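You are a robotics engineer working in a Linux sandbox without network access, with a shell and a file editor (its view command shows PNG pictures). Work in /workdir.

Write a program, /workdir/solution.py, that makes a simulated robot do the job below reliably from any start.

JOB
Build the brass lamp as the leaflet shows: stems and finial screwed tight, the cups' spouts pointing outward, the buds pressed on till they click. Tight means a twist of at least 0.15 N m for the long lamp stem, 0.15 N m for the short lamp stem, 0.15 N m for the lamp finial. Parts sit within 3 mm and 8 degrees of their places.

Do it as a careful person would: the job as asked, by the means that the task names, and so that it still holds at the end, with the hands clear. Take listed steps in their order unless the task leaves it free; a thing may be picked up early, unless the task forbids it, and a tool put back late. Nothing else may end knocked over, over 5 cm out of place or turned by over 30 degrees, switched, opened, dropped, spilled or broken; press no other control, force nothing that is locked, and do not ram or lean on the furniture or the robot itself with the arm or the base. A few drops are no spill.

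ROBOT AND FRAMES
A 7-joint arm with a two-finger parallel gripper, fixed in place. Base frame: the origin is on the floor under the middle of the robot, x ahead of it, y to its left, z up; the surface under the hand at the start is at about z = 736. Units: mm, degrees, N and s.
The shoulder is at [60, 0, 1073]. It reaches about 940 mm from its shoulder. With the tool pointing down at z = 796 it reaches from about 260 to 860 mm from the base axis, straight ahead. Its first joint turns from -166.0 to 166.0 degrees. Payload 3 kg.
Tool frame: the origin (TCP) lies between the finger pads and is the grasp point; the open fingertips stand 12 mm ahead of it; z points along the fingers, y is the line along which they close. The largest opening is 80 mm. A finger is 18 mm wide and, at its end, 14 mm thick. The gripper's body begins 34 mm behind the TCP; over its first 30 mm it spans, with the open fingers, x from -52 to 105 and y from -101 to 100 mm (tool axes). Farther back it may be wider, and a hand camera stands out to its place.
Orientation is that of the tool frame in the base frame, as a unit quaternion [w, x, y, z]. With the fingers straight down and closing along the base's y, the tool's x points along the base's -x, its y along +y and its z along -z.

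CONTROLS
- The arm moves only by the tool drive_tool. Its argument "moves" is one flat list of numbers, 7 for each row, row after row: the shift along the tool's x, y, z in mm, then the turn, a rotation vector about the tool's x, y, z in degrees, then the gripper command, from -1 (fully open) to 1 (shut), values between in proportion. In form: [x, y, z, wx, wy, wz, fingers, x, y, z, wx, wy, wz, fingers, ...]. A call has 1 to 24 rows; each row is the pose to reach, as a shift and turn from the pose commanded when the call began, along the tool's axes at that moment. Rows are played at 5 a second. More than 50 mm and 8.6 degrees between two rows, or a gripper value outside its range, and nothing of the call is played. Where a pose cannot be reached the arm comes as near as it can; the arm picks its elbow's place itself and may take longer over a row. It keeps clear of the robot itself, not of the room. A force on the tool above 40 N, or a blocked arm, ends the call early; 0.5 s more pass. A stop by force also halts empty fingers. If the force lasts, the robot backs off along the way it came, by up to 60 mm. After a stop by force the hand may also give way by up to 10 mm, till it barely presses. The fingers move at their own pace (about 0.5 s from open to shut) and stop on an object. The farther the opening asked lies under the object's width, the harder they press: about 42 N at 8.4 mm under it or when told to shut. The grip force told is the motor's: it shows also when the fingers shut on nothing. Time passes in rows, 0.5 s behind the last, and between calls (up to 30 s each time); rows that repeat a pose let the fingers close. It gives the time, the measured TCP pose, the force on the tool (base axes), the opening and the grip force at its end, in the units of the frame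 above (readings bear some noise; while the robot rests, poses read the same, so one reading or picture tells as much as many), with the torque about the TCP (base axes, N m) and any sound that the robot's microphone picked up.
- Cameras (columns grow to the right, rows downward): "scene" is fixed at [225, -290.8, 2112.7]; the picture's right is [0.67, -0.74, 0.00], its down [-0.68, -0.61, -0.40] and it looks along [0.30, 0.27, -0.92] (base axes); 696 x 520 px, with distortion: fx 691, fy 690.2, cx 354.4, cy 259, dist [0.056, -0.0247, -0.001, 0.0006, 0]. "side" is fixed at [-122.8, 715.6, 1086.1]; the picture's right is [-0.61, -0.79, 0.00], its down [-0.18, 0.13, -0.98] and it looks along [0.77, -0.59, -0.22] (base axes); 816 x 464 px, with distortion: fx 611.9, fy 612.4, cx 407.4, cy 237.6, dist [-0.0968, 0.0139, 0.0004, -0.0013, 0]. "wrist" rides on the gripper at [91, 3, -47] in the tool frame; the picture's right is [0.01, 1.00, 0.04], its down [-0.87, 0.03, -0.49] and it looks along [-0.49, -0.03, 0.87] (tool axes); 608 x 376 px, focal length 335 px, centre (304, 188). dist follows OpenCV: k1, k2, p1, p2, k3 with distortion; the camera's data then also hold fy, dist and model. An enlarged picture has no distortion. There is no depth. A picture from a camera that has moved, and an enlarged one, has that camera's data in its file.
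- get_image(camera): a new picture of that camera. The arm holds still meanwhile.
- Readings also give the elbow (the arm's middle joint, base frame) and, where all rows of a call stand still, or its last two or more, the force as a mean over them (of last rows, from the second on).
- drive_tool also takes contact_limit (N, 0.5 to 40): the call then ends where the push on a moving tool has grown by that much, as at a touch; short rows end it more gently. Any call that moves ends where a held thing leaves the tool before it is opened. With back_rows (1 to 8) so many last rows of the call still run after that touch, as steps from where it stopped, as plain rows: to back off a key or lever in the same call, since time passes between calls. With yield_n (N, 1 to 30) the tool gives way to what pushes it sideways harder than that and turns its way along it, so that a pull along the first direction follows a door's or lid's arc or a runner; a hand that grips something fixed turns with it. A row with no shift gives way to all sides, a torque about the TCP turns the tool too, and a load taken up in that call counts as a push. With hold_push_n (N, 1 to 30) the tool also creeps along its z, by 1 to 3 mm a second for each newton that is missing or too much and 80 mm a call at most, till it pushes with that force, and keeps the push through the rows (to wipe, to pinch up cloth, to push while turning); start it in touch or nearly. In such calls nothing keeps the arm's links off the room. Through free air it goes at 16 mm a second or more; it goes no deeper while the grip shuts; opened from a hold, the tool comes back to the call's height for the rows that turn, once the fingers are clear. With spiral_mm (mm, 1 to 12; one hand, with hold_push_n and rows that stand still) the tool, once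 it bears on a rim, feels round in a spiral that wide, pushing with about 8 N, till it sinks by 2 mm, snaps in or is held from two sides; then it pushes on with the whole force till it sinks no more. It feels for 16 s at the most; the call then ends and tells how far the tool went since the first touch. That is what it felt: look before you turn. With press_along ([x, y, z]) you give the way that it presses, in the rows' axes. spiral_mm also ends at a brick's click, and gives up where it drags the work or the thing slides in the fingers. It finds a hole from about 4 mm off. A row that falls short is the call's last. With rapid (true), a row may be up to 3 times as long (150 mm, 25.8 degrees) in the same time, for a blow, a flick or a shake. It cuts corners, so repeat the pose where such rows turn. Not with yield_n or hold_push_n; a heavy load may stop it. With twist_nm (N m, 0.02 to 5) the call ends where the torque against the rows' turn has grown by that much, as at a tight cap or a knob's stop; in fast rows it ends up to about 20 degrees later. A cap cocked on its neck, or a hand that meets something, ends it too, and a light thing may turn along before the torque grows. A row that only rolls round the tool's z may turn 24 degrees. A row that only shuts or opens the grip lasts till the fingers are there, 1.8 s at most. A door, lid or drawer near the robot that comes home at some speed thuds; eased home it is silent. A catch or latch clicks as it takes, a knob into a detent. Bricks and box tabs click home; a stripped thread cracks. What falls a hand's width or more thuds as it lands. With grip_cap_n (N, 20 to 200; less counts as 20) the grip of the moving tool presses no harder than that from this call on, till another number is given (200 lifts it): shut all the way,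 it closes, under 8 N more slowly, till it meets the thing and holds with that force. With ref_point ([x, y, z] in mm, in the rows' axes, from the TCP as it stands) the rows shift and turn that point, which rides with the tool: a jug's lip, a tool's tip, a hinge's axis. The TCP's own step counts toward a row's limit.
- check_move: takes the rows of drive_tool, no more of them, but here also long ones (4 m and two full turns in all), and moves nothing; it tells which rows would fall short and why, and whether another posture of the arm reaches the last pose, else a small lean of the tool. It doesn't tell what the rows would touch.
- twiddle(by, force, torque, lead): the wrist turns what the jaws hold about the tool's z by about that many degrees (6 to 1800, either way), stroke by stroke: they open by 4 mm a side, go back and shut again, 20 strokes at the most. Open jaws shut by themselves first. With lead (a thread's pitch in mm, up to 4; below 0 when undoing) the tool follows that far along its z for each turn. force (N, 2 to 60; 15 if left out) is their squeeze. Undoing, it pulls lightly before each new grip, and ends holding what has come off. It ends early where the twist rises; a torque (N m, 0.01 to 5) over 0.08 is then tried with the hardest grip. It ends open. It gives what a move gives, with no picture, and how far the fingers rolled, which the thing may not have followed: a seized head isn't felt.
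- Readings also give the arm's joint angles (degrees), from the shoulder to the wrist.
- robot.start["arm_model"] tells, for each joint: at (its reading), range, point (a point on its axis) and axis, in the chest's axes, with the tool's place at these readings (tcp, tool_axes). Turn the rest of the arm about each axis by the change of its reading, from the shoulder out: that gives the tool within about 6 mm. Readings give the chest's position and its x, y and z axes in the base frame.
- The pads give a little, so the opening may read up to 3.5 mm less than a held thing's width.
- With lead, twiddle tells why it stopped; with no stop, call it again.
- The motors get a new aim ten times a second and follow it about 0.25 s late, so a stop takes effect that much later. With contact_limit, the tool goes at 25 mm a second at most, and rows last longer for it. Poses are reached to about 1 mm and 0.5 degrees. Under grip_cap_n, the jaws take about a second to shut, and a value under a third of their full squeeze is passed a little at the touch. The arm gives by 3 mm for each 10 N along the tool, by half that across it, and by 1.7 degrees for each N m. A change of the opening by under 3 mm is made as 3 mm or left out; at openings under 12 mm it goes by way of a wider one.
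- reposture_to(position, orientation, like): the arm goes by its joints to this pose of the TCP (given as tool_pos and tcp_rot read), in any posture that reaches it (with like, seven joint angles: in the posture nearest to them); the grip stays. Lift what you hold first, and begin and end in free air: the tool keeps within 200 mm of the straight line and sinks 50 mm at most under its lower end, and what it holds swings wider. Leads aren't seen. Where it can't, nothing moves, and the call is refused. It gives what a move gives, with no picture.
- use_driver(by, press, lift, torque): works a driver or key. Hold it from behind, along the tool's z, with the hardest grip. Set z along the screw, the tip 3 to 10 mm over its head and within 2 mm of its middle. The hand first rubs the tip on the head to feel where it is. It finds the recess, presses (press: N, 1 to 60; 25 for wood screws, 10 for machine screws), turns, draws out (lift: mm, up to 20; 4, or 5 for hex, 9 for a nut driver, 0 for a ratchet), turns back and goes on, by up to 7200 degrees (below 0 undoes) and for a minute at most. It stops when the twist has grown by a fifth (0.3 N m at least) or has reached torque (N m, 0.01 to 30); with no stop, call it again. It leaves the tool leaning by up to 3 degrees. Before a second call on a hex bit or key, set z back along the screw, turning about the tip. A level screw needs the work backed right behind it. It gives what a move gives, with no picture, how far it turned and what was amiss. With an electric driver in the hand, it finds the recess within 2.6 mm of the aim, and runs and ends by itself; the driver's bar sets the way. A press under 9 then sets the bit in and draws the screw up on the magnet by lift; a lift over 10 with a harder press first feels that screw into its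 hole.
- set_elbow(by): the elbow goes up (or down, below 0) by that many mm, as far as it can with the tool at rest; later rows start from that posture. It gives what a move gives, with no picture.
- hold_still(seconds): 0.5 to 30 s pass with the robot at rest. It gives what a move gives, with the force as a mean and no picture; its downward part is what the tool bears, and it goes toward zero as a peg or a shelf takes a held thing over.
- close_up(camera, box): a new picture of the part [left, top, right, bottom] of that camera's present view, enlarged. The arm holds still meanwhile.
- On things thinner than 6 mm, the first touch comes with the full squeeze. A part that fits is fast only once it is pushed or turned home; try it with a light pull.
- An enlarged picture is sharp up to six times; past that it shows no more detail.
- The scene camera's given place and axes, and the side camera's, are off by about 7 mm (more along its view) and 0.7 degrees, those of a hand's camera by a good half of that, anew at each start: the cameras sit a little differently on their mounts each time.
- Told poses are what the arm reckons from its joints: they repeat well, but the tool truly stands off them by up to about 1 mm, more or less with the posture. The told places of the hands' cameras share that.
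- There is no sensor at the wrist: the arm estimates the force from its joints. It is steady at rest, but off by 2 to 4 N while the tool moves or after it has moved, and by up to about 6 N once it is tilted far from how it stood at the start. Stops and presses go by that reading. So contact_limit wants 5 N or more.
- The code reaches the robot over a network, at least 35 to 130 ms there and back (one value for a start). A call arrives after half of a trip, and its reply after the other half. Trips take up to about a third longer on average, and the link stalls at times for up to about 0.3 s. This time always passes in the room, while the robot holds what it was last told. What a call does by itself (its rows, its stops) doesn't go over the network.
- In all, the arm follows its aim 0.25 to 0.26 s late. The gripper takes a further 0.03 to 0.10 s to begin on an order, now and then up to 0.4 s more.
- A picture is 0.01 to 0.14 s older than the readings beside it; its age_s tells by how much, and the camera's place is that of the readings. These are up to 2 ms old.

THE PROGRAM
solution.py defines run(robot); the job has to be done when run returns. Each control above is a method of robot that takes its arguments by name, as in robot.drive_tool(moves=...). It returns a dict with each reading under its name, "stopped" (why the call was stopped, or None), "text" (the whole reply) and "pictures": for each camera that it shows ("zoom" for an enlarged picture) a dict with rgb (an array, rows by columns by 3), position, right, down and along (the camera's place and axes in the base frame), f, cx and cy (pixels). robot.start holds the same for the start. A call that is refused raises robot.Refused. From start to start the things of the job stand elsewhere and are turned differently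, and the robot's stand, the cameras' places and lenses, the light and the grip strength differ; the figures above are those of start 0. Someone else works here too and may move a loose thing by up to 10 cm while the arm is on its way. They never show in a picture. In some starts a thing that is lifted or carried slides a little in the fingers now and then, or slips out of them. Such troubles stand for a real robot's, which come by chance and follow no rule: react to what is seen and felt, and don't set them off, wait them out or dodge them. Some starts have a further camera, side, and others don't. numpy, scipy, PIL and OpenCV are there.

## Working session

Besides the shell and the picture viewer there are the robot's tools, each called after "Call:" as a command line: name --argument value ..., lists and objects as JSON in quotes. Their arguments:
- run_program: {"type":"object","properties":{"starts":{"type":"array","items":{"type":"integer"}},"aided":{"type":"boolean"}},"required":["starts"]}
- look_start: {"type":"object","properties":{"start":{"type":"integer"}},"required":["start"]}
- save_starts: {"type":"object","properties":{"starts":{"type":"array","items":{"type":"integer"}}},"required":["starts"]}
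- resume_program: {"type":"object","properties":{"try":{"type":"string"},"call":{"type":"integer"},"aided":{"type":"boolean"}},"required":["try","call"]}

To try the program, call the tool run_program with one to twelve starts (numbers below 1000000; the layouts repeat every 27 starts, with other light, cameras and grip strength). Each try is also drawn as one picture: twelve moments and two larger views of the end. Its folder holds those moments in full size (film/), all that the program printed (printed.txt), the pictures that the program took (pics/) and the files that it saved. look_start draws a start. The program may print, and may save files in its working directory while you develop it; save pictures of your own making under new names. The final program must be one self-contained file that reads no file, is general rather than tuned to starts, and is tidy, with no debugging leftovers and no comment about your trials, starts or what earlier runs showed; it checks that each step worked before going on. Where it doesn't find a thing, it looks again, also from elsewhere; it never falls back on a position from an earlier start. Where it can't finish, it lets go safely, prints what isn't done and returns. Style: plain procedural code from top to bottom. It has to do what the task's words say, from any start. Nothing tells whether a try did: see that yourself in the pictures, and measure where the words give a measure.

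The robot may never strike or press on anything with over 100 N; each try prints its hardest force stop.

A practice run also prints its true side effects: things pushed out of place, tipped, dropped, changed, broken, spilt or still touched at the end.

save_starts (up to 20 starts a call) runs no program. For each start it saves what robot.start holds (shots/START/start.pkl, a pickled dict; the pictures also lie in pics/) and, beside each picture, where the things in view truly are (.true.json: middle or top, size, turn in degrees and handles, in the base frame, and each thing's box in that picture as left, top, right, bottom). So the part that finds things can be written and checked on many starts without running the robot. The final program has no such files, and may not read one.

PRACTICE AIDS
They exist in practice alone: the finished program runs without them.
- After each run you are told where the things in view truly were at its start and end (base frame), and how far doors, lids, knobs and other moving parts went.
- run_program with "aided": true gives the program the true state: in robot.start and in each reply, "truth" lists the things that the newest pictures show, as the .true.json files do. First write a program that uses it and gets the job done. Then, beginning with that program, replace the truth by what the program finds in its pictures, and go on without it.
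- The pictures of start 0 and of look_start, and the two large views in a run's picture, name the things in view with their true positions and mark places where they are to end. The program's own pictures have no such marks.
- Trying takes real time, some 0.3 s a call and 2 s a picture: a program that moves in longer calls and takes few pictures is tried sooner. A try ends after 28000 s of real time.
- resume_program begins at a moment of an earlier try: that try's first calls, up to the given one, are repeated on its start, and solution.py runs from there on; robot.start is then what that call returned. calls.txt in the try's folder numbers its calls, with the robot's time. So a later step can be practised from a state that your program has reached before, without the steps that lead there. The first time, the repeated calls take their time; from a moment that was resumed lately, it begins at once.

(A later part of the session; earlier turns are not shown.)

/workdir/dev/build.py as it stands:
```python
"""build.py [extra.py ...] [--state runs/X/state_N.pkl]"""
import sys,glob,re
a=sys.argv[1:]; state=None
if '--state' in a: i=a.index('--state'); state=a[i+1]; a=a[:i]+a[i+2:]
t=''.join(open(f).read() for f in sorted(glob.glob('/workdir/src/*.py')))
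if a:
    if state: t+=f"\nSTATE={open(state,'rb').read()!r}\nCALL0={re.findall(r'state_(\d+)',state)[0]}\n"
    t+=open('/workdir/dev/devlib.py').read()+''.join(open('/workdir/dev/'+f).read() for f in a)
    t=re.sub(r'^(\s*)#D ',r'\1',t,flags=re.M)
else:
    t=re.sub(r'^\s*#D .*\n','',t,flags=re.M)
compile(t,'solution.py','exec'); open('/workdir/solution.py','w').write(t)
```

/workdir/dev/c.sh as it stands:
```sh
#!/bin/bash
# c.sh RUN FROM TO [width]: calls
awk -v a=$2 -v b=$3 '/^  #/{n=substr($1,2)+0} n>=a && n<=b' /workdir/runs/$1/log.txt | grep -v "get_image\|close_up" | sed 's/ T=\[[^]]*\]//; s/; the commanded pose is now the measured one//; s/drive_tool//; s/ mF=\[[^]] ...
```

```bash
cd /workdir && python3 dev/build.py none.py && cat dev/seq.py && cat dev/ed.py
```

```text
"""seq.py RUN...: compact story of a run"""
import sys,re
for run in sys.argv[1:]:
    out=[];n=0;last=None
    for l in open(f'/workdir/runs/{run}/log.txt'):
        if l.startswith('  #'):
            n=int(l.split()[0][1:])
            if 'to=[0.0,0.0,0.0,0.0,0.0,0.0,1.0]' in l and 'n=2' in l and last: out.append(last); last=None
            if 'leant' in l or 'passed its limit' in l or 'blocked' in l: out.append(f'!!HIT#{n}')
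            if re.search('heard=.*(thud|crack)',l): out.append(f'!thud#{n}')
        elif l.startswith('PICK'):
            m=re.match(r"PICK ([a-z ]+) \[.*tilt (\d+).*'regrasps': (\d).*\} ([\d.e-]+)",l)
            if m: last=f"| {n} {m[1].replace(' stem','')}{'' if m[2]=='0' else '/'+m[2]}{'' if m[3]=='0' else ' r'+m[3]}{'' if float(m[4])<1 else ' L%.0f'%float(m[4])}"
        elif l.startswith('   touch'): 
            z=float(l.strip(' ]\n').split()[-1]); out.append('down'+(f'({z:.0f})' if abs(z+0.7)>2 else ''))
        elif l.startswith('SLIP ON'): out.append('ON'+re.search(r' (-?[\d.]+) \[',l)[1])
        elif l.startswith('SPIRAL'): out.append('sp'+re.search(r' (-?[\d.]+) \[',l)[1])
        elif l.startswith('PRESSED'): out.append('' if 'snap' in l else 'NOSNAP')
        elif l.startswith('SCREW') and 'None' not in l: out.append('scr'+l.split()[1][:-2])
        elif l.startswith('MISHAP'): out.append(f"<<{n} {l[7:].split('[')[0][:48]}>>")
        elif l.startswith('   TWIST'): out.append('t'+re.search(r'\] (-?[\d.]+) score',l)[1])
        elif l.startswith('NOTE'): out.append('{'+l[5:].strip()+'}')
    s=re.sub(' +',' ',' '.join(out)); s=re.sub(r' t-?[01]\.\d(?= |$)','',s); s=re.sub(r'ON-?[01]\.\d','ON',s); s=s.replace(' down |',' |').replace(' the ',' ').replace("isn't lying as it was","gone").replace("hand can't get at","no grasp")
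    print(run,s)
def sub(f,a,b):
    p='/workdir/'+f; t=open(p).read(); assert t.count(a)==1,(f,t.count(a),a[:60]); open(p,'w').write(t.replace(a,b))
def func(f,name,new):
    import re
    p='/workdir/'+f; t=open(p).read()
    m=re.search(r'(?ms)^def '+name+r'\(.*?(?=\n\n\n\S|\n?\Z)',t); assert m,name
    open(p,'w').write(t[:m.start()]+new.strip('\n')+t[m.end():] if new.strip() else t[:m.start()]+t[m.end()+3:])
A,B,C,D,E,F=['src/'+n+'.py' for n in 'a_head b_arm c_see d_find e_plan f_build'.split()]
```

Call:
run_program --starts '[156,160,161,159,166,167,168,169,170,171,172,173]'

```text
start 156: the program ran to its end; ended at 1673 s after 887 calls; force stops 0; side effects: none; picture: runs/028_start156/film.png
truly, at the start (base frame, mm): lamp foot middle [536.0, 184.0, 766.0], turned 119.0 degrees; round drip dish middle [781.0, 40.0, 749.0], turned 105.0 degrees; five-armed lamp branch middle [561.0, 556.0, 756.0], turned -122.0 degrees; five-lipped oil bowl middle [816.0, -92.0, 749.0], turned 105.0 degrees; spouted oil cup middle [598.0, -86.0, 748.0], turned -9.0 degrees; spouted oil cup middle [457.0, -128.0, 740.0], turned -39.0 degrees; spouted oil cup middle [540.0, -230.0, 740.0], turned 151.0 degrees; spouted oil cup middle [633.0, 15.0, 748.0], turned 165.0 degrees; spouted oil cup middle [728.0, -241.0, 740.0], turned -153.0 degrees; long lamp stem middle [423.0, 347.0, 748.0], turned -94.0 degrees; short lamp stem middle [551.0, 360.0, 777.0], turned -124.0 degrees; lamp finial middle [752.0, 251.0, 747.0], turned 47.0 degrees; lamp bud middle [683.0, -80.0, 749.0], turned 48.0 degrees; lamp bud middle [713.0, 3.0, 752.0], turned 105.0 degrees; lamp bud middle [726.0, -45.0, 752.0], turned 105.0 degrees; lamp bud middle [902.0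, -135.0, 744.0], turned 15.0 degrees
truly, at the end (base frame, mm): lamp foot middle [535.0, 183.0, 766.0], turned 105.0 degrees; round drip dish middle [534.0, 185.0, 781.0], turned 97.0 degrees; five-armed lamp branch middle [530.0, 178.0, 863.0], turned 146.0 degrees; five-lipped oil bowl middle [535.0, 184.0, 921.0], turned 6.0 degrees; spouted oil cup middle [606.0, 210.0, 866.0], turned 21.0 degrees; spouted oil cup middle [532.0, 260.0, 866.0], turned 92.0 degrees; spouted oil cup middle [582.0, 122.0, 866.0], turned -52.0 degrees; spouted oil cup middle [491.0, 119.0, 866.0], turned -124.0 degrees; spouted oil cup middle [460.0, 205.0, 866.0], turned 164.0 degrees; long lamp stem middle [535.0, 183.0, 834.0], turned 62.0 degrees; short lamp stem middle [535.0, 183.0, 904.0], turned 105.0 degrees; lamp finial middle [535.0, 183.0, 957.0], turned -88.0 degrees; lamp bud middle [531.0, 255.0, 881.0], turned -81.0 degrees; lamp bud middle [465.0, 203.0, 881.0], turned 32.0 degrees; lamp bud middle [494.0, 124.0, 881.0], turned 49.0 degrees; lamp bud middle [578.0, 127.0, 881.0], turned 148.0 degrees
Trying again: the long stem left the fingers
The lamp is built.

start 160: the program ran to its end; ended at 1958 s after 1112 calls; force stops 0; side effects: none; picture: runs/028_start160/film.png
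truly, at the start (base frame, mm): lamp foot middle [625.0, 82.0, 774.0], turned 105.0 degrees; round drip dish middle [780.0, -76.0, 757.0], turned 99.0 degrees; five-armed lamp branch middle [579.0, 417.0, 764.0], turned 53.0 degrees; five-lipped oil bowl middle [869.0, -271.0, 756.0], turned 15.0 degrees; spouted oil cup middle [593.0, -132.0, 756.0], turned 172.0 degrees; spouted oil cup middle [531.0, -352.0, 748.0], turned 135.0 degrees; spouted oil cup middle [671.0, -241.0, 756.0], turned 6.0 degrees; spouted oil cup middle [632.0, -75.0, 756.0], turned 5.0 degrees; spouted oil cup middle [622.0, -357.0, 748.0], turned 42.0 degrees; long lamp stem middle [631.0, 205.0, 756.0], turned -21.0 degrees; short lamp stem middle [588.0, 284.0, 762.0], turned 112.0 degrees; lamp finial middle [789.0, 116.0, 755.0], turned -146.0 degrees; lamp bud middle [701.0, -57.0, 760.0], turned 99.0 degrees; lamp bud middle [709.0, -106.0, 760.0], turned 99.0 degrees; lamp bud middle [721.0, -223.0, 757.0], turned -132.0 degrees; lamp bud middle [731.0, -289.0, 757.0], turned -154.0 degrees
truly, at the end (base frame, mm): lamp foot middle [564.0, 91.0, 774.0], turned 102.0 degrees; round drip dish middle [564.0, 92.0, 789.0], turned 126.0 degrees; five-armed lamp branch middle [564.0, 99.0, 871.0], turned -5.0 degrees; five-lipped oil bowl middle [563.0, 91.0, 929.0], turned -144.0 degrees; spouted oil cup middle [513.0, 33.0, 874.0], turned -130.0 degrees; spouted oil cup middle [570.0, 169.0, 874.0], turned 86.0 degrees; spouted oil cup middle [639.0, 109.0, 874.0], turned 14.0 degrees; spouted oil cup middle [492.0, 121.0, 874.0], turned 157.0 degrees; spouted oil cup middle [604.0, 26.0, 874.0], turned -59.0 degrees; long lamp stem middle [564.0, 91.0, 842.0], turned -15.0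 degrees; short lamp stem middle [564.0, 91.0, 912.0], turned -83.0 degrees; lamp finial middle [564.0, 91.0, 965.0], turned -99.0 degrees; lamp bud middle [497.0, 119.0, 889.0], turned -2.0 degrees; lamp bud middle [516.0, 37.0, 889.0], turned 108.0 degrees; lamp bud middle [633.0, 109.0, 889.0], turned 2.0 degrees; lamp bud middle [569.0, 164.0, 889.0], turned -127.0 degrees
Trying again: the foot isn't where it was seen
Trying again: the cup left the fingers
Trying again: the bud left the fingers
The lamp is built.

start 161: the program ran to its end; ended at 1624 s after 863 calls; force stops 0; side effects: none; picture: runs/028_start161/film.png
truly, at the start (base frame, mm): lamp foot middle [529.0, 114.0, 771.0], turned 22.0 degrees; round drip dish middle [745.0, -10.0, 753.0], turned 101.0 degrees; five-armed lamp branch middle [544.0, 428.0, 761.0], turned 157.0 degrees; five-lipped oil bowl middle [791.0, -162.0, 754.0], turned 116.0 degrees; spouted oil cup middle [394.0, -60.0, 745.0], turned 86.0 degrees; spouted oil cup middle [646.0, -262.0, 745.0], turned 106.0 degrees; spouted oil cup middle [540.0, -313.0, 745.0], turned 154.0 degrees; spouted oil cup middle [600.0, -73.0, 753.0], turned 59.0 degrees; spouted oil cup middle [633.0, -142.0, 753.0], turned 4.0 degrees; long lamp stem middle [457.0, 249.0, 757.0], turned -31.0 degrees; short lamp stem middle [581.0, 295.0, 758.0], turned 177.0 degrees; lamp finial middle [705.0, 140.0, 752.0], turned 104.0 degrees; lamp bud middle [666.0, 6.0, 756.0], turned 101.0 degrees; lamp bud middle [565.0, 21.0, 753.0], turned 115.0 degrees; lamp bud middle [538.0, -31.0, 753.0], turned 28.0 degrees; lamp bud middle [711.0, -186.0, 753.0], turned -94.0 degrees
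truly, at the end (base frame, mm): lamp foot middle [526.0, 111.0, 771.0], turned 16.0 degrees; round drip dish middle [526.0, 112.0, 785.0], turned 113.0 degrees; five-armed lamp branch middle [521.0, 114.0, 868.0], turned 68.0 degrees; five-lipped oil bowl middle [527.0, 111.0, 926.0], turned -2.0 degrees; spouted oil cup middle [602.0, 130.0, 871.0], turned 15.0 degrees; spouted oil cup middle [477.0, 52.0, 871.0], turned -131.0 degrees; spouted oil cup middle [455.0, 140.0, 871.0], turned 158.0 degrees; spouted oil cup middle [532.0, 188.0, 871.0], turned 85.0 degrees; spouted oil cup middle [568.0, 46.0, 871.0], turned -58.0 degrees; long lamp stem middle [526.0, 111.0, 838.0], turned -162.0 degrees; short lamp stem middle [526.0, 111.0, 909.0], turned 73.0 degrees; lamp finial middle [526.0, 111.0, 961.0], turned -97.0 degrees; lamp bud middle [481.0, 56.0, 886.0], turned 57.0 degrees; lamp bud middle [460.0, 138.0, 886.0], turned 173.0 degrees; lamp bud middle [597.0, 128.0, 886.0], turned 31.0 degrees; lamp bud middle [532.0, 183.0, 886.0], turned 97.0 degrees
The lamp is built.

start 159: the program ran to its end; ended at 1686 s after 901 calls; force stops 0; side effects: none; picture: runs/028_start159/film.png
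truly, at the start (base frame, mm): lamp foot middle [609.0, -12.0, 764.0], turned -180.0 degrees; round drip dish middle [719.0, -227.0, 747.0], turned 81.0 degrees; five-armed lamp branch middle [719.0, 327.0, 754.0], turned 83.0 degrees; five-lipped oil bowl middle [727.0, -437.0, 747.0], turned -145.0 degrees; spouted oil cup middle [556.0, -236.0, 746.0], turned 129.0 degrees; spouted oil cup middle [360.0, -388.0, 738.0], turned 5.0 degrees; spouted oil cup middle [349.0, -235.0, 738.0], turned 142.0 degrees; spouted oil cup middle [452.0, -229.0, 738.0], turned -46.0 degrees; spouted oil cup middle [442.0, -442.0, 738.0], turned -78.0 degrees; long lamp stem middle [560.0, 119.0, 754.0], turned -110.0 degrees; short lamp stem middle [659.0, 157.0, 751.0], turned 93.0 degrees; lamp finial middle [767.0, 160.0, 753.0], turned 54.0 degrees; lamp bud middle [588.0, -182.0, 747.0], turned 176.0 degrees; lamp bud middle [562.0, -134.0, 747.0], turned 38.0 degrees; lamp bud middle [497.0, -154.0, 747.0], turned 159.0 degrees; lamp bud middle [571.0, -378.0, 747.0], turned -55.0 degrees
truly, at the end (base frame, mm): lamp foot middle [608.0, -12.0, 764.0], turned 173.0 degrees; round drip dish middle [609.0, -12.0, 779.0], turned 81.0 degrees; five-armed lamp branch middle [610.0, -5.0, 861.0], turned -16.0 degrees; five-lipped oil bowl middle [608.0, -11.0, 919.0], turned 130.0 degrees; spouted oil cup middle [547.0, -59.0, 864.0], turned -142.0 degrees; spouted oil cup middle [630.0, 62.0, 864.0], turned 73.0 degrees; spouted oil cup middle [635.0, -84.0, 864.0], turned -70.0 degrees; spouted oil cup middle [686.0, -9.0, 864.0], turned 3.0 degrees; spouted oil cup middle [545.0, 31.0, 864.0], turned 146.0 degrees; long lamp stem middle [608.0, -12.0, 832.0], turned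 149.0 degrees; short lamp stem middle [608.0, -12.0, 902.0], turned 126.0 degrees; lamp finial middle [608.0, -12.0, 955.0], turned -113.0 degrees; lamp bud middle [549.0, 29.0, 879.0], turned 85.0 degrees; lamp bud middle [633.0, -80.0, 879.0], turned -48.0 degrees; lamp bud middle [552.0, -56.0, 879.0], turned -167.0 degrees; lamp bud middle [681.0, -10.0, 879.0], turned -20.0 degrees
The lamp is built.

start 166: the program ran to its end; ended at 1590 s after 822 calls; force stops 0; side effects: none; picture: runs/028_start166/film.png
truly, at the start (base frame, mm): lamp foot middle [470.0, 503.0, 782.0], turned 127.0 degrees; round drip dish middle [710.0, 450.0, 765.0], turned 131.0 degrees; five-armed lamp branch middle [304.0, 794.0, 772.0], turned 72.0 degrees; five-lipped oil bowl middle [822.0, 325.0, 765.0], turned -5.0 degrees; spouted oil cup middle [445.0, 250.0, 756.0], turned 126.0 degrees; spouted oil cup middle [565.0, 174.0, 756.0], turned -76.0 degrees; spouted oil cup middle [781.0, 159.0, 756.0], turned -19.0 degrees; spouted oil cup middle [587.0, 297.0, 764.0], turned -21.0 degrees; spouted oil cup middle [656.0, 237.0, 764.0], turned -30.0 degrees; long lamp stem middle [293.0, 587.0, 772.0], turned 43.0 degrees; short lamp stem middle [328.0, 655.0, 793.0], turned 88.0 degrees; lamp finial middle [524.0, 615.0, 763.0], turned 175.0 degrees; lamp bud middle [633.0, 426.0, 768.0], turned 131.0 degrees; lamp bud middle [511.0, 372.0, 765.0], turned 80.0 degrees; lamp bud middle [645.0, 352.0, 765.0], turned 49.0 degrees; lamp bud middle [756.0, 256.0, 765.0], turned -111.0 degrees
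truly, at the end (base frame, mm): lamp foot middle [467.0, 501.0, 782.0], turned 119.0 degrees; round drip dish middle [466.0, 500.0, 797.0], turned 160.0 degrees; five-armed lamp branch middle [473.0, 498.0, 879.0], turned -108.0 degrees; five-lipped oil bowl middle [467.0, 501.0, 937.0], turned -110.0 degrees; spouted oil cup middle [421.0, 563.0, 882.0], turned 126.0 degrees; spouted oil cup middle [512.0, 563.0, 882.0], turned 53.0 degrees; spouted oil cup middle [540.0, 476.0, 882.0], turned -17.0 degrees; spouted oil cup middle [466.0, 423.0, 882.0], turned -90.0 degrees; spouted oil cup middle [393.0, 477.0, 882.0], turned -161.0 degrees; long lamp stem middle [467.0, 501.0, 850.0], turned 15.0 degrees; short lamp stem middle [467.0, 501.0, 920.0], turned -42.0 degrees; lamp finial middle [467.0, 501.0, 973.0], turned 123.0 degrees; lamp bud middle [398.0, 478.0, 897.0], turned 14.0 degrees; lamp bud middle [535.0, 478.0, 897.0], turned -74.0 degrees; lamp bud middle [509.0, 558.0, 897.0], turned -110.0 degrees; lamp bud middle [424.0, 559.0, 897.0], turned 114.0 degrees
Trying again: the bud isn't where it was
The lamp is built.

start 167: the program ran to its end; ended at 1911 s after 1014 calls; force stops 0; side effects: none; picture: runs/028_start167/film.png
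truly, at the start (base frame, mm): lamp foot middle [624.0, 160.0, 768.0], turned 103.0 degrees; round drip dish middle [792.0, -3.0, 751.0], turned 103.0 degrees; five-armed lamp branch middle [557.0, 480.0, 758.0], turned 10.0 degrees; five-lipped oil bowl middle [823.0, -135.0, 751.0], turned 103.0 degrees; spouted oil cup middle [619.0, -18.0, 750.0], turned 66.0 degrees; spouted oil cup middle [637.0, -137.0, 750.0], turned 142.0 degrees; spouted oil cup middle [432.0, -183.0, 742.0], turned 80.0 degrees; spouted oil cup middle [427.0, -84.0, 742.0], turned 20.0 degrees; spouted oil cup middle [697.0, -283.0, 742.0], turned 30.0 degrees; long lamp stem middle [565.0, 290.0, 758.0], turned 92.0 degrees; short lamp stem middle [608.0, 362.0, 756.0], turned 120.0 degrees; lamp finial middle [674.0, 328.0, 757.0], turned 160.0 degrees; lamp bud middle [637.0, 34.0, 751.0], turned 14.0 degrees; lamp bud middle [658.0, 78.0, 743.0], turned -64.0 degrees; lamp bud middle [757.0, -222.0, 751.0], turned 0.0 degrees; lamp bud middle [685.0, -55.0, 751.0], turned -147.0 degrees
truly, at the end (base frame, mm): lamp foot middle [617.0, 158.0, 768.0], turned 97.0 degrees; round drip dish middle [617.0, 159.0, 783.0], turned 112.0 degrees; five-armed lamp branch middle [624.0, 160.0, 865.0], turned -71.0 degrees; five-lipped oil bowl middle [617.0, 158.0, 923.0], turned 0.0 degrees; spouted oil cup middle [691.0, 183.0, 868.0], turned 19.0 degrees; spouted oil cup middle [543.0, 181.0, 868.0], turned 163.0 degrees; spouted oil cup middle [573.0, 95.0, 868.0], turned -125.0 degrees; spouted oil cup middle [664.0, 96.0, 868.0], turned -53.0 degrees; spouted oil cup middle [616.0, 235.0, 868.0], turned 91.0 degrees; long lamp stem middle [617.0, 158.0, 836.0], turned 157.0 degrees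; short lamp stem middle [617.0, 158.0, 906.0], turned -127.0 degrees; lamp finial middle [617.0, 158.0, 959.0], turned -88.0 degrees; lamp bud middle [548.0, 179.0, 883.0], turned 153.0 degrees; lamp bud middle [576.0, 99.0, 883.0], turned 103.0 degrees; lamp bud middle [660.0, 100.0, 883.0], turned -62.0 degrees; lamp bud middle [685.0, 181.0, 883.0], turned 36.0 degrees
Trying again: the cup left the fingers
The lamp is built.

start 168: the program ran to its end; ended at 1746 s after 894 calls; force stops 0; side effects: none; picture: runs/028_start168/film.png
truly, at the start (base frame, mm): lamp foot middle [568.0, 355.0, 768.0], turned 133.0 degrees; round drip dish middle [790.0, 253.0, 751.0], turned 125.0 degrees; five-armed lamp branch middle [502.0, 612.0, 758.0], turned -138.0 degrees; five-lipped oil bowl middle [923.0, 129.0, 751.0], turned 23.0 degrees; spouted oil cup middle [500.0, 67.0, 742.0], turned -118.0 degrees; spouted oil cup middle [690.0, 113.0, 750.0], turned -116.0 degrees; spouted oil cup middle [537.0, -21.0, 742.0], turned 97.0 degrees; spouted oil cup middle [666.0, 207.0, 750.0], turned 133.0 degrees; spouted oil cup middle [768.0, -56.0, 742.0], turned 36.0 degrees; long lamp stem middle [390.0, 498.0, 758.0], turned 163.0 degrees; short lamp stem middle [505.0, 484.0, 755.0], turned -143.0 degrees; lamp finial middle [696.0, 458.0, 749.0], turned -47.0 degrees; lamp bud middle [584.0, 188.0, 750.0], turned -157.0 degrees; lamp bud middle [794.0, 101.0, 750.0], turned -119.0 degrees; lamp bud middle [663.0, 247.0, 750.0], turned 60.0 degrees; lamp bud middle [879.0, 46.0, 742.0], turned -45.0 degrees
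truly, at the end (base frame, mm): lamp foot middle [481.0, 334.0, 768.0], turned 130.0 degrees; round drip dish middle [481.0, 335.0, 783.0], turned 113.0 degrees; five-armed lamp branch middle [480.0, 327.0, 865.0], turned 168.0 degrees; five-lipped oil bowl middle [480.0, 333.0, 923.0], turned -122.0 degrees; spouted oil cup middle [548.0, 295.0, 868.0], turned -30.0 degrees; spouted oil cup middle [404.0, 326.0, 868.0], turned -175.0 degrees; spouted oil cup middle [538.0, 385.0, 868.0], turned 42.0 degrees; spouted oil cup middle [465.0, 258.0, 868.0], turned -103.0 degrees; spouted oil cup middle [450.0, 404.0, 868.0], turned 113.0 degrees; long lamp stem middle [481.0, 334.0, 836.0], turned -88.0 degrees; short lamp stem middle [481.0, 334.0, 906.0], turned 96.0 degrees; lamp finial middle [481.0, 334.0, 958.0], turned -124.0 degrees; lamp bud middle [409.0, 326.0, 883.0], turned 167.0 degrees; lamp bud middle [543.0, 297.0, 883.0], turned 135.0 degrees; lamp bud middle [466.0, 263.0, 883.0], turned 61.0 degrees; lamp bud middle [535.0, 381.0, 883.0], turned 51.0 degrees
Trying again: the foot isn't where it was seen
Trying again: the bud left the fingers
The lamp is built.

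start 169: the program ran to its end; ended at 1678 s after 900 calls; force stops 0; side effects: none; picture: runs/028_start169/film.png
truly, at the start (base frame, mm): lamp foot middle [595.0, 57.0, 768.0], turned 8.0 degrees; round drip dish middle [800.0, -107.0, 751.0], turned 97.0 degrees; five-armed lamp branch middle [602.0, 449.0, 758.0], turned 89.0 degrees; five-lipped oil bowl middle [870.0, -299.0, 751.0], turned 21.0 degrees; spouted oil cup middle [548.0, -134.0, 747.0], turned -72.0 degrees; spouted oil cup middle [570.0, -367.0, 742.0], turned 31.0 degrees; spouted oil cup middle [570.0, -253.0, 750.0], turned -155.0 degrees; spouted oil cup middle [667.0, -130.0, 750.0], turned -106.0 degrees; spouted oil cup middle [669.0, -382.0, 742.0], turned -126.0 degrees; long lamp stem middle [528.0, 196.0, 758.0], turned 174.0 degrees; short lamp stem middle [635.0, 251.0, 779.0], turned 101.0 degrees; lamp finial middle [674.0, 219.0, 757.0], turned -22.0 degrees; lamp bud middle [722.0, -85.0, 754.0], turned 97.0 degrees; lamp bud middle [608.0, -65.0, 751.0], turned 84.0 degrees; lamp bud middle [531.0, -84.0, 742.0], turned -77.0 degrees; lamp bud middle [740.0, -234.0, 754.0], turned 97.0 degrees
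truly, at the end (base frame, mm): lamp foot middle [593.0, 55.0, 768.0], turned 4.0 degrees; round drip dish middle [593.0, 55.0, 783.0], turned 94.0 degrees; five-armed lamp branch middle [594.0, 61.0, 865.0], turned -10.0 degrees; five-lipped oil bowl middle [593.0, 54.0, 923.0], turned -80.0 degrees; spouted oil cup middle [669.0, 65.0, 868.0], turned 7.0 degrees; spouted oil cup middle [607.0, 131.0, 868.0], turned 80.0 degrees; spouted oil cup middle [537.0, 0.0, 868.0], turned -136.0 degrees; spouted oil cup middle [524.0, 91.0, 868.0], turned 152.0 degrees; spouted oil cup middle [626.0, -15.0, 868.0], turned -64.0 degrees; long lamp stem middle [593.0, 55.0, 836.0], turned 17.0 degrees; short lamp stem middle [593.0, 55.0, 906.0], turned 66.0 degrees; lamp finial middle [593.0, 55.0, 958.0], turned 111.0 degrees; lamp bud middle [529.0, 88.0, 883.0], turned -11.0 degrees; lamp bud middle [605.0, 125.0, 883.0], turned 90.0 degrees; lamp bud middle [623.0, -11.0, 883.0], turned 5.0 degrees; lamp bud middle [540.0, 5.0, 883.0], turned 159.0 degrees
Trying again: the short stem left the fingers
Trying again: the bud left the fingers
The lamp is built.

start 170: the program ran to its end; ended at 1766 s after 919 calls; force stops 0; side effects: none; picture: runs/028_start170/film.png
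truly, at the start (base frame, mm): lamp foot middle [596.0, 335.0, 770.0], turned -150.0 degrees; round drip dish middle [783.0, 213.0, 753.0], turned 120.0 degrees; five-armed lamp branch middle [458.0, 659.0, 760.0], turned 37.0 degrees; five-lipped oil bowl middle [852.0, 96.0, 753.0], turned 120.0 degrees; spouted oil cup middle [698.0, 109.0, 752.0], turned -40.0 degrees; spouted oil cup middle [789.0, -76.0, 744.0], turned 112.0 degrees; spouted oil cup middle [467.0, -48.0, 744.0], turned -141.0 degrees; spouted oil cup middle [539.0, 41.0, 744.0], turned 150.0 degrees; spouted oil cup middle [639.0, -146.0, 744.0], turned -137.0 degrees; long lamp stem middle [411.0, 415.0, 760.0], turned 81.0 degrees; short lamp stem middle [463.0, 486.0, 758.0], turned -76.0 degrees; lamp finial middle [561.0, 566.0, 759.0], turned -21.0 degrees; lamp bud middle [901.0, 44.0, 753.0], turned -64.0 degrees; lamp bud middle [728.0, 160.0, 756.0], turned 120.0 degrees; lamp bud middle [627.0, 185.0, 753.0], turned -139.0 degrees; lamp bud middle [593.0, 129.0, 753.0], turned 78.0 degrees
truly, at the end (base frame, mm): lamp foot middle [591.0, 332.0, 770.0], turned -152.0 degrees; round drip dish middle [590.0, 332.0, 785.0], turned 157.0 degrees; five-armed lamp branch middle [597.0, 336.0, 867.0], turned -54.0 degrees; five-lipped oil bowl middle [591.0, 332.0, 925.0], turned 91.0 degrees; spouted oil cup middle [514.0, 332.0, 870.0], turned -180.0 degrees; spouted oil cup middle [653.0, 286.0, 870.0], turned -37.0 degrees; spouted oil cup middle [568.0, 405.0, 870.0], turned 107.0 degrees; spouted oil cup middle [654.0, 377.0, 870.0], turned 36.0 degrees; spouted oil cup middle [567.0, 259.0, 870.0], turned -108.0 degrees; long lamp stem middle [591.0, 332.0, 838.0], turned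 149.0 degrees; short lamp stem middle [591.0, 332.0, 908.0], turned 82.0 degrees; lamp finial middle [591.0, 332.0, 961.0], turned -148.0 degrees; lamp bud middle [649.0, 374.0, 885.0], turned -130.0 degrees; lamp bud middle [519.0, 332.0, 885.0], turned 21.0 degrees; lamp bud middle [569.0, 263.0, 885.0], turned -28.0 degrees; lamp bud middle [569.0, 400.0, 885.0], turned -136.0 degrees
Trying again: the bud left the fingers
Trying again: the bowl left the fingers
The lamp is built.

start 171: the program ran to its end; ended at 1693 s after 901 calls; force stops 0; side effects: none; picture: runs/028_start171/film.png
truly, at the start (base frame, mm): lamp foot middle [494.0, 315.0, 776.0], turned -90.0 degrees; round drip dish middle [765.0, 297.0, 758.0], turned 126.0 degrees; five-armed lamp branch middle [412.0, 693.0, 766.0], turned -98.0 degrees; five-lipped oil bowl middle [917.0, 161.0, 759.0], turned 167.0 degrees; spouted oil cup middle [655.0, 159.0, 758.0], turned 118.0 degrees; spouted oil cup middle [712.0, 62.0, 758.0], turned -144.0 degrees; spouted oil cup middle [695.0, -19.0, 755.0], turned -6.0 degrees; spouted oil cup middle [558.0, 173.0, 758.0], turned 86.0 degrees; spouted oil cup middle [782.0, 4.0, 750.0], turned -4.0 degrees; long lamp stem middle [437.0, 440.0, 758.0], turned 94.0 degrees; short lamp stem middle [427.0, 541.0, 763.0], turned -19.0 degrees; lamp finial middle [574.0, 645.0, 764.0], turned 171.0 degrees; lamp bud middle [633.0, 260.0, 758.0], turned 153.0 degrees; lamp bud middle [837.0, 133.0, 758.0], turned 94.0 degrees; lamp bud middle [744.0, 197.0, 761.0], turned 126.0 degrees; lamp bud middle [781.0, 115.0, 758.0], turned 133.0 degrees
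truly, at the end (base frame, mm): lamp foot middle [494.0, 313.0, 776.0], turned -89.0 degrees; round drip dish middle [494.0, 313.0, 790.0], turned 158.0 degrees; five-armed lamp branch middle [492.0, 307.0, 873.0], turned 164.0 degrees; five-lipped oil bowl middle [494.0, 314.0, 931.0], turned 20.0 degrees; spouted oil cup middle [473.0, 239.0, 876.0], turned -106.0 degrees; spouted oil cup middle [416.0, 311.0, 876.0], turned -178.0 degrees; spouted oil cup middle [468.0, 386.0, 876.0], turned 109.0 degrees; spouted oil cup middle [556.0, 360.0, 876.0], turned 37.0 degrees; spouted oil cup middle [558.0, 270.0, 876.0], turned -33.0 degrees; long lamp stem middle [494.0, 313.0, 843.0], turned -163.0 degrees; short lamp stem middle [494.0, 313.0, 914.0], turned -100.0 degrees; lamp finial middle [494.0, 313.0, 966.0], turned 111.0 degrees; lamp bud middle [474.0, 244.0, 891.0], turned -129.0 degrees; lamp bud middle [470.0, 381.0, 891.0], turned -35.0 degrees; lamp bud middle [422.0, 311.0, 891.0], turned 8.0 degrees; lamp bud middle [551.0, 358.0, 891.0], turned 16.0 degrees
Trying again: the hand can't get at the cup
The lamp is built.

start 172: the program ran to its end; ended at 1728 s after 935 calls; force stops 0; side effects: none; picture: runs/028_start172/film.png
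truly, at the start (base frame, mm): lamp foot middle [690.0, -19.0, 782.0], turned 88.0 degrees; round drip dish middle [754.0, -214.0, 764.0], turned 87.0 degrees; five-armed lamp branch middle [713.0, 318.0, 771.0], turned 2.0 degrees; five-lipped oil bowl middle [786.0, -429.0, 764.0], turned -82.0 degrees; spouted oil cup middle [489.0, -253.0, 756.0], turned -31.0 degrees; spouted oil cup middle [608.0, -385.0, 764.0], turned 54.0 degrees; spouted oil cup middle [571.0, -463.0, 756.0], turned -27.0 degrees; spouted oil cup middle [604.0, -194.0, 764.0], turned -52.0 degrees; spouted oil cup middle [336.0, -278.0, 756.0], turned -137.0 degrees; long lamp stem middle [545.0, 154.0, 772.0], turned 72.0 degrees; short lamp stem middle [622.0, 142.0, 793.0], turned 174.0 degrees; lamp finial middle [772.0, 113.0, 770.0], turned 27.0 degrees; lamp bud middle [711.0, -345.0, 764.0], turned 122.0 degrees; lamp bud middle [639.0, -266.0, 764.0], turned 47.0 degrees; lamp bud middle [546.0, -172.0, 764.0], turned 92.0 degrees; lamp bud middle [544.0, -136.0, 764.0], turned 114.0 degrees
truly, at the end (base frame, mm): lamp foot middle [687.0, -19.0, 782.0], turned 85.0 degrees; round drip dish middle [688.0, -18.0, 796.0], turned 93.0 degrees; five-armed lamp branch middle [694.0, -18.0, 878.0], turned -87.0 degrees; five-lipped oil bowl middle [687.0, -18.0, 936.0], turned 129.0 degrees; spouted oil cup middle [707.0, 56.0, 882.0], turned 75.0 degrees; spouted oil cup middle [627.0, -67.0, 882.0], turned -142.0 degrees; spouted oil cup middle [765.0, -14.0, 882.0], turned 3.0 degrees; spouted oil cup middle [622.0, 24.0, 882.0], turned 147.0 degrees; spouted oil cup middle [715.0, -90.0, 882.0], turned -69.0 degrees; long lamp stem middle [687.0, -19.0, 849.0], turned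 -104.0 degrees; short lamp stem middle [687.0, -19.0, 920.0], turned -173.0 degrees; lamp finial middle [687.0, -19.0, 972.0], turned -158.0 degrees; lamp bud middle [713.0, -86.0, 896.0], turned -91.0 degrees; lamp bud middle [706.0, 51.0, 896.0], turned -110.0 degrees; lamp bud middle [627.0, 21.0, 896.0], turned -156.0 degrees; lamp bud middle [759.0, -15.0, 896.0], turned -173.0 degrees
Trying again: the finial left the fingers
Trying again: the fingers missed the cup
The lamp is built.

start 173: the program ran to its end; ended at 1676 s after 900 calls; force stops 1, the hardest at 40 N; side effects: none; picture: runs/028_start173/film.png
truly, at the start (base frame, mm): lamp foot middle [494.0, 427.0, 783.0], turned 127.0 degrees; round drip dish middle [714.0, 348.0, 765.0], turned 127.0 degrees; five-armed lamp branch middle [333.0, 759.0, 773.0], turned 148.0 degrees; five-lipped oil bowl middle [796.0, 239.0, 766.0], turned 127.0 degrees; spouted oil cup middle [582.0, 177.0, 765.0], turned 23.0 degrees; spouted oil cup middle [675.0, 190.0, 765.0], turned -31.0 degrees; spouted oil cup middle [566.0, 29.0, 757.0], turned 76.0 degrees; spouted oil cup middle [584.0, 279.0, 765.0], turned -103.0 degrees; spouted oil cup middle [759.0, 49.0, 757.0], turned -105.0 degrees; long lamp stem middle [272.0, 478.0, 765.0], turned 132.0 degrees; short lamp stem middle [432.0, 527.0, 769.0], turned -122.0 degrees; lamp finial middle [576.0, 521.0, 763.0], turned 87.0 degrees; lamp bud middle [742.0, 139.0, 765.0], turned -43.0 degrees; lamp bud middle [759.0, 187.0, 765.0], turned -166.0 degrees; lamp bud middle [817.0, 179.0, 765.0], turned -43.0 degrees; lamp bud middle [900.0, 177.0, 757.0], turned 41.0 degrees
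truly, at the end (base frame, mm): lamp foot middle [493.0, 425.0, 783.0], turned 124.0 degrees; round drip dish middle [493.0, 425.0, 797.0], turned 133.0 degrees; five-armed lamp branch middle [490.0, 431.0, 879.0], turned 31.0 degrees; five-lipped oil bowl middle [493.0, 424.0, 938.0], turned 34.0 degrees; spouted oil cup middle [544.0, 483.0, 883.0], turned 49.0 degrees; spouted oil cup middle [418.0, 407.0, 883.0], turned -166.0 degrees; spouted oil cup middle [454.0, 491.0, 883.0], turned 120.0 degrees; spouted oil cup middle [564.0, 395.0, 883.0], turned -23.0 degrees; spouted oil cup middle [486.0, 348.0, 883.0], turned -95.0 degrees; long lamp stem middle [493.0, 425.0, 850.0], turned -164.0 degrees; short lamp stem middle [493.0, 425.0, 921.0], turned 124.0 degrees; lamp finial middle [493.0, 425.0, 973.0], turned -143.0 degrees; lamp bud middle [423.0, 409.0, 897.0], turned -149.0 degrees; lamp bud middle [456.0, 486.0, 897.0], turned 145.0 degrees; lamp bud middle [487.0, 353.0, 897.0], turned 94.0 degrees; lamp bud middle [541.0, 479.0, 897.0], turned 90.0 degrees
Trying again: the fingers missed the finial
The lamp is built.
```

```bash
cd /workdir && sed -i "s/re.search(r'\\\\\] (-?\[\\\\d.\]+) score',l)/re.search(r' (-?[\\\\d.]+) (score|cover)',l)/" dev/seq.py && python3 dev/seq.py 028_start173 028_start171 028_start172 028_start160
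```

```text
028_start173 | 82 dish ON | 109 short/80 r1 L38 | 137 finial/90 r2 | 161 cup | 185 long/90 r1 L48 | 211 long ON4.7 sp4.7 scr414 scr1 | 247 branch L20 ON | 274 short ON4.0 sp4.0 scr414 scr1 | 308 cup ON | 329 cup ON | 350 cup ON | 371 cup ON | 395 cup ON | 422 bud/90 r1 L43 | 448 bud ON | 472 bud/90 r1 L32 | 496 bud ON | 520 bud/90 r2 | 544 bud/90 r1 L43 | 570 bud ON | 592 bud/90 r2 | 622 bud/90 r1 L43 | 648 bud ON | 685 bud/90 r2 L32 | 709 bud/90 r1 L43 | 735 bud ON | 766 bowl ON | 795 finial/90 r1 L28 <<798 fingers missed finial >> | 845 finial/91 r1 L29 | 869 finial ON7.2 sp7.2 scr235 !!HIT#891 scr0 t-4.7
028_start171 | 86 dish ON | 113 bud/90 r2 | 137 bud/90 r2 | 161 cup | 185 long/90 r1 L44 | 209 long ON5.2 sp4.8 scr419 scr1 | 245 branch ON | 274 short/92 r1 L31 | 300 short ON4.0 sp3.9 scr261 scr2 | 334 cup ON | 355 cup ON | 378 cup ON | 402 cup ON <<417 no grasp cup >> | 468 cup/29 r1 L32 down(-3) | 503 cup ON | 531 bud ON | 553 bud/90 r1 L43 | 581 bud ON | 603 bud/90 r1 L48 | 635 bud ON | 659 bud/90 r1 L32 | 685 bud ON | 707 bud/90 r2 | 731 bud/90 r1 L43 | 757 bud ON | 789 bowl L30 ON | 816 finial/89 r2 L18 | 842 finial/89 r1 L43 | 868 finial ON7.9 sp8.0 scr111 scr2 t-6.8
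028_start172 | 76 dish ON {carried over [ 0.3 -1.4 0.9]} | 111 finial/89 r1 L27 <<115 finial left fingers >> | 170 finial/93 r1 L31 | 194 long/90 r1 L50 | 218 bud/90 r1 L32 | 245 long ON4.0 sp4.2 scr224 scr0 | 281 branch ON | 308 short ON9.6 sp4.7 scr260 scr1 | 342 cup ON | 366 cup ON | 388 cup ON | 411 cup <<414 fingers missed cup >> | 464 cup ON | 487 cup ON | 517 bud ON | 539 bud/90 r1 L32 | 565 bud/90 r1 L32 | 593 bud ON | 615 bud/90 r2 | 639 bud/90 r1 L43 | 663 bud ON | 685 bud/90 r2 | 717 bud/90 r1 L32 | 741 bud ON | 764 bud/90 r2 L20 | 792 bud/90 r1 L32 | 820 bud ON | 852 bowl/19 r1 L17 | 878 bowl ON | 905 finial ON6.6 sp6.6 scr981 scr1 t-6.7
028_start160 <<40 foot isn't where it was seen >> | 128 dish ON | 155 cup | 179 long/99 r2 L21 | 203 long/90 r1 L32 | 227 long ON5.2 sp5.0 scr426 | 261 branch L20 ON | 288 short/92 r1 L32 | 315 short ON6.2 sp6.1 scr250 | 349 cup ON | 371 cup <<375 cup left fingers >> | 423 cup ON | 445 cup ON | 467 cup ON | 488 cup r1 L44 | 514 cup ON | 544 bud ON | 566 bud ON | 596 bud/90 r1 L32 | 623 bud/90 r1 L32 <<627 bud left fingers >> | 677 bud/90 r1 L32 | 701 bud ON | 724 bud/90 r2 | 748 bud/90 r1 L32 | 776 bud ON | 798 bud/90 r2 | 823 bud/90 r1 L48 | 849 bud ON | 881 bowl/18 r1 L28 | 905 bowl ON | 934 finial/90 r2 | 966 finial/91 r2 | 996 finial/91 r2 L1 down {carried over [-0.5 0.3 0.8]} | 1026 finial/91 r1 L29 down {carried over [ 0.6 -0.4 -0.9]} | 1058 finial/91 r2 L1 | 1082 finial ON7.5 sp7.5 scr1006 t-2.7
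```

```bash
cd /workdir && dev/c.sh 028_start173 884 900 420; echo; dev/c.sh 028_start173 793 800 300; echo; dev/c.sh 028_start160 240 252 380
```

```text
  #884  hold_push_n=8 n=9 to=[0.9,-0.1,-0.0,0.3,0.4,60.1,1.0] -> t=1494.2 p=[493.6,424.4,979.6] F=[2.1,4.0,7.6] op=25.7 gf=37.9 q=[64,16,-21,112,7,52,55]
  #885  n=1 to=[-0.0,0.0,-2.5,0.0,0.0,0.0,1.0] -> t=1495.0 p=[493.6,424.4,979.6] F=[2.9,5.1,3.9] op=25.7 gf=37.8 q=[64,16,-21,112,7,52,55]
  #886  contact_limit=7 n=9 to=[-0.1,0.0,-13.4,0.0,0.0,0.0,1.0] -> stopped=stopped in row 4: TOUCH the tool got t=1496.4 p=[493.5,424.4,979.7] F=[2.9,4.6,-0.7] op=25.7 gf=37.8 q=[64,16,-21,112,7,52,55]
  #887  hold_push_n=3 n=6 to=[0.0,0.0,0.0,0.0,0.0,0.0,1.0] -> t=1498.2 p=[493.2,424.3,979.8] F=[4.5,6.8,1.7] op=25.7 gf=37.7 q=[64,16,-21,112,7,52,55]
CAUGHT finial 
  #888 twiddle lead=1.25 by=1800 torque=0.25 -> t=1560.2 p=[493.2,425.2,975.7] F=[-1.0,2.2,-0.1] op=40.9 gf=0.1 q=[86,21,-44,111,18,53,118] fingers rolled=970.0 strokes=6
SCREW 970.0 975.7 None 
  #889 twiddle lead=1.25 by=1800 torque=0.25 -> t=1622.0 p=[493.3,424.4,972.5] F=[0.5,0.3,-0.1] op=40.9 gf=0.0 q=[86,22,-45,111,19,53,118] fingers rolled=900.0 strokes=6
SCREW 900.0 972.5 None 
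  #890 twiddle lead=1.25 by=1800 torque=0.25 -> stopped=the twist at the wrist rose to the torque asked for t=1656.0 p=[493.4,424.9,971.6] F=[0.9,-0.9,0.2] op=40.0 gf=0.0 q=[53,16,-9,112,3,51,-40] fingers rolled=235.0 strokes=4
SCREW 235.0 971.6 the twist at the wrist rose to the torque asked for 
  #891 twiddle lead=1.25 by=20 force=60 torque=0.35 -> stopped=the force on the tool passed its limit at 40 N (the readings are from after the stop) t=1656.8 p=[493.4,424.9,971.8] F=[0.9,-0.8,0.8] op=25.7 gf=37.8 q=[53,16,-9,112,3,51,-40] stops so far=1,the hardest at 40 N fingers rolled=0.0 strokes=0
SCREW 0.0 971.8 the force on the tool passed its limit at 40 N (the readings are from after the stop) 
  #892  n=4 to=[0.1,0.3,-70.0,0.0,0.0,0.0,0.4] -> t=1658.3 p=[493.1,424.8,1042.3] F=[0.2,1.5,0.8] op=25.7 gf=0.0 q=[52,11,-9,107,2,60,-39] stops so far=1,the hardest at 40 N
CHECKPOINT 892 built 16 cpu 85
  #893  n=21 to=[5.0,-18.1,-32.5,-34.7,20.7,113.8,-1.0] -> t=1663.6 p=[511.0,417.5,1073.8] F=[-1.3,0.5,-2.5] op=80.0 gf=0.2 q=[48,19,-17,94,36,84,57] stops so far=1,the hardest at 40 N
  #895  n=15 to=[23.3,-39.2,18.6,34.5,-14.1,-72.5,-1.0] -> t=1667.3 p=[463.7,403.3,1072.1] F=[0.4,-0.1,0.8] op=80.0 gf=0.0 q=[52,14,-9,96,2,86,-1] stops so far=1,the hardest at 40 N
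  #897  n=16 to=[-30.8,14.6,-12.0,36.8,13.8,-77.0,-1.0] -> t=1671.2 p=[476.8,436.2,1073.9] F=[2.3,0.6,1.5] op=80.0 gf=0.0 q=[59,14,-3,100,-32,77,-63] stops so far=1,the hardest at 40 N
LAMP [492.44 424.62 749.67] [-0.24 -0.19  0.06] turn -0.7 score 0.88
   TWIST cup 0.9 cover 1825
   TWIST cup 0.1 cover 2041
   TWIST cup 0.7 cover 1746
   TWIST cup 1.1 cover 1377
   TWIST cup -0.2 cover 2117
   TWIST bowl -4.7 cover 3534
  #899  n=17 to=[55.8,249.6,18.3,-25.9,-27.0,84.7,-1.0] -> t=1676.0 p=[320.3,233.9,1090.0] F=[0.3,0.4,-0.8] op=80.0 gf=0.0 q=[49,-37,-6,150,-4,66,4] stops so far=1,the hardest at 40 N

  #794  n=3 to=[6.9,-0.3,63.2,0.1,0.0,0.0,-0.5] -> t=1359.5 p=[166.7,619.1,823.0] F=[-0.9,0.1,0.5] op=60.1 gf=0.3 q=[51,40,25,104,14,46,-114]
PICK finial [112.86 622.45 762.85] tilt 90 score 0.69 {'p': array([138.3 , 621.05, 768.51]), 'width': 26.6, 'regrasps': 1, 'cost': 82.27075313401279, 'jaws': 38.6} 28.369472993857954
  #796  n=2 to=[0.7,-0.5,11.4,0.1,-1.2,-0.0,0.0] -> t=1360.8 p=[161.8,619.2,812.9] F=[0.5,-0.6,0.5] op=39.1 gf=0.0 q=[51,41,25,104,14,45,-115]
  #797  contact_limit=7 n=11 to=[0.1,-0.2,50.1,-0.0,-0.0,0.0,0.0] -> t=1363.6 p=[137.6,620.7,768.1] F=[-0.6,-0.7,0.9] op=39.1 gf=0.0 q=[53,47,25,103,14,40,-115]
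  #798  n=2 to=[0.0,0.0,0.0,0.0,0.0,0.0,1.0] -> t=1364.8 p=[137.7,620.7,768.2] F=[-0.5,-0.6,0.9] op=0.0 gf=29.7 q=[53,47,25,103,14,40,-115]
MISHAP the fingers missed the finial ['pick_up']
  #799  n=2 to=[0.0,0.0,0.0,0.0,0.0,0.0,0.8] -> t=1365.9 p=[137.7,620.7,768.2] F=[-0.5,-0.6,0.9] op=5.9 gf=0.1 q=[53,47,25,103,14,40,-115]
  #800  contact_limit=7 n=14 to=[-5.0,0.3,-68.5,0.0,0.0,0.0,0.8] -> t=1369.3 p=[166.5,619.6,831.2] F=[-1.0,-0.1,-1.2] op=5.9 gf=0.1 q=[51,40,26,103,15,47,-115]

  #240  contact_limit=7 n=10 to=[-0.0,0.1,19.1,-0.0,-0.1,0.0,1.0] -> stopped=stopped in row 8: TOUCH the tool got t=352.1 p=[566.7,94.8,863.4] F=[1.2,0.3,-3.4] op=25.0 gf=26.9 q=[33,16,-22,134,11,31,-8]
SLIP ON long stem 5.2 [-0.04  0.31 -5.25]
  #241  hold_push_n=9 spiral_mm=3 press_along=[-0.004165979499942529,0.0016232127418202176,0.9999900048476492] n=5 to=[0.0,0.0,0.0,0.0,0.0,0.0,1.0] -> stopped=stopped in row 5: it sank and bears again,or is held from two sides t=358.6 p=[564.0,91.9,863.2] F=[1.4,1.3,-3.9] op=24.8 gf=26.7 q=[33,15,-22,135,11,30,-8] the tool went since the first touch=[-2.8,-2.8,-0.3]
SPIRAL long stem 5.0 [ 3.09 -2.03 -5.07]
  #242  hold_push_n=8 n=9 to=[0.1,-0.1,-0.0,0.3,0.4,60.0,1.0] -> t=361.0 p=[564.2,92.1,862.9] F=[-1.6,-0.6,4.6] op=24.8 gf=26.9 q=[42,16,-30,134,16,31,48]
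  #243  n=1 to=[-0.0,0.0,-2.5,0.0,0.0,0.0,1.0] -> t=361.8 p=[564.1,92.1,863.0] F=[1.1,0.0,-2.4] op=24.8 gf=27.6 q=[42,16,-30,134,16,31,48]
  #244  contact_limit=7 n=9 to=[0.0,0.0,-13.4,0.0,0.0,0.0,1.0] -> stopped=stopped in row 4: TOUCH the tool got t=363.1 p=[564.1,92.1,863.0] F=[1.4,0.1,-5.8] op=24.8 gf=27.5 q=[42,16,-30,134,16,31,48]
  #245  hold_push_n=3 n=6 to=[0.0,0.0,0.0,0.0,0.0,0.0,1.0] -> t=364.9 p=[564.2,92.1,863.0] F=[-0.9,-0.4,2.7] op=24.8 gf=26.8 q=[42,16,-30,134,16,31,48]
CAUGHT long stem 
  #246 twiddle lead=1.25 by=1800 torque=0.25 -> t=424.8 p=[564.3,91.5,860.9] F=[0.3,-0.8,-2.3] op=38.9 gf=0.0 q=[61,23,-48,133,30,35,118] fingers rolled=980.0 strokes=6
SCREW 980.0 860.9 None 
  #247 twiddle lead=1.25 by=1800 torque=0.25 -> stopped=the twist at the wrist rose to the torque asked for t=469.2 p=[563.8,91.2,859.6] F=[0.7,0.8,-1.7] op=38.9 gf=0.0 q=[33,16,-22,134,11,31,25] fingers rolled=426.0 strokes=5
SCREW 426.0 859.6 the twist at the wrist rose to the torque asked for 
  #248 twiddle lead=1.25 by=20 force=60 torque=0.35 -> t=482.0 p=[564.2,90.2,859.6] F=[0.4,-0.5,-0.3] op=39.4 gf=0.0 q=[30,15,-19,134,9,30,47] fingers rolled=20.0 strokes=2
SCREW 20.0 859.6 None 
  #249  n=4 to=[-0.0,-0.4,-70.0,0.0,0.0,0.0,0.0] -> t=483.4 p=[563.8,89.9,929.4] F=[-1.4,-1.1,-1.4] op=39.4 gf=0.1 q=[32,6,-21,134,3,40,51]
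CHECKPOINT 249 built 2 cpu 41
  #250  n=10 to=[-29.5,-20.2,-97.5,-6.7,27.9,25.1,-1.0] -> t=486.2 p=[571.5,55.6,1027.9] F=[1.4,-1.5,-2.7] op=79.4 gf=0.1 q=[22,3,-25,121,29,70,52]
  #252  n=15 to=[29.1,1.5,10.5,27.2,-14.1,-75.5,-1.0] -> t=489.9 p=[563.5,84.8,1032.0] F=[0.8,-0.9,-1.2] op=79.4 gf=0.1 q=[27,2,-17,119,0,69,-1]
```

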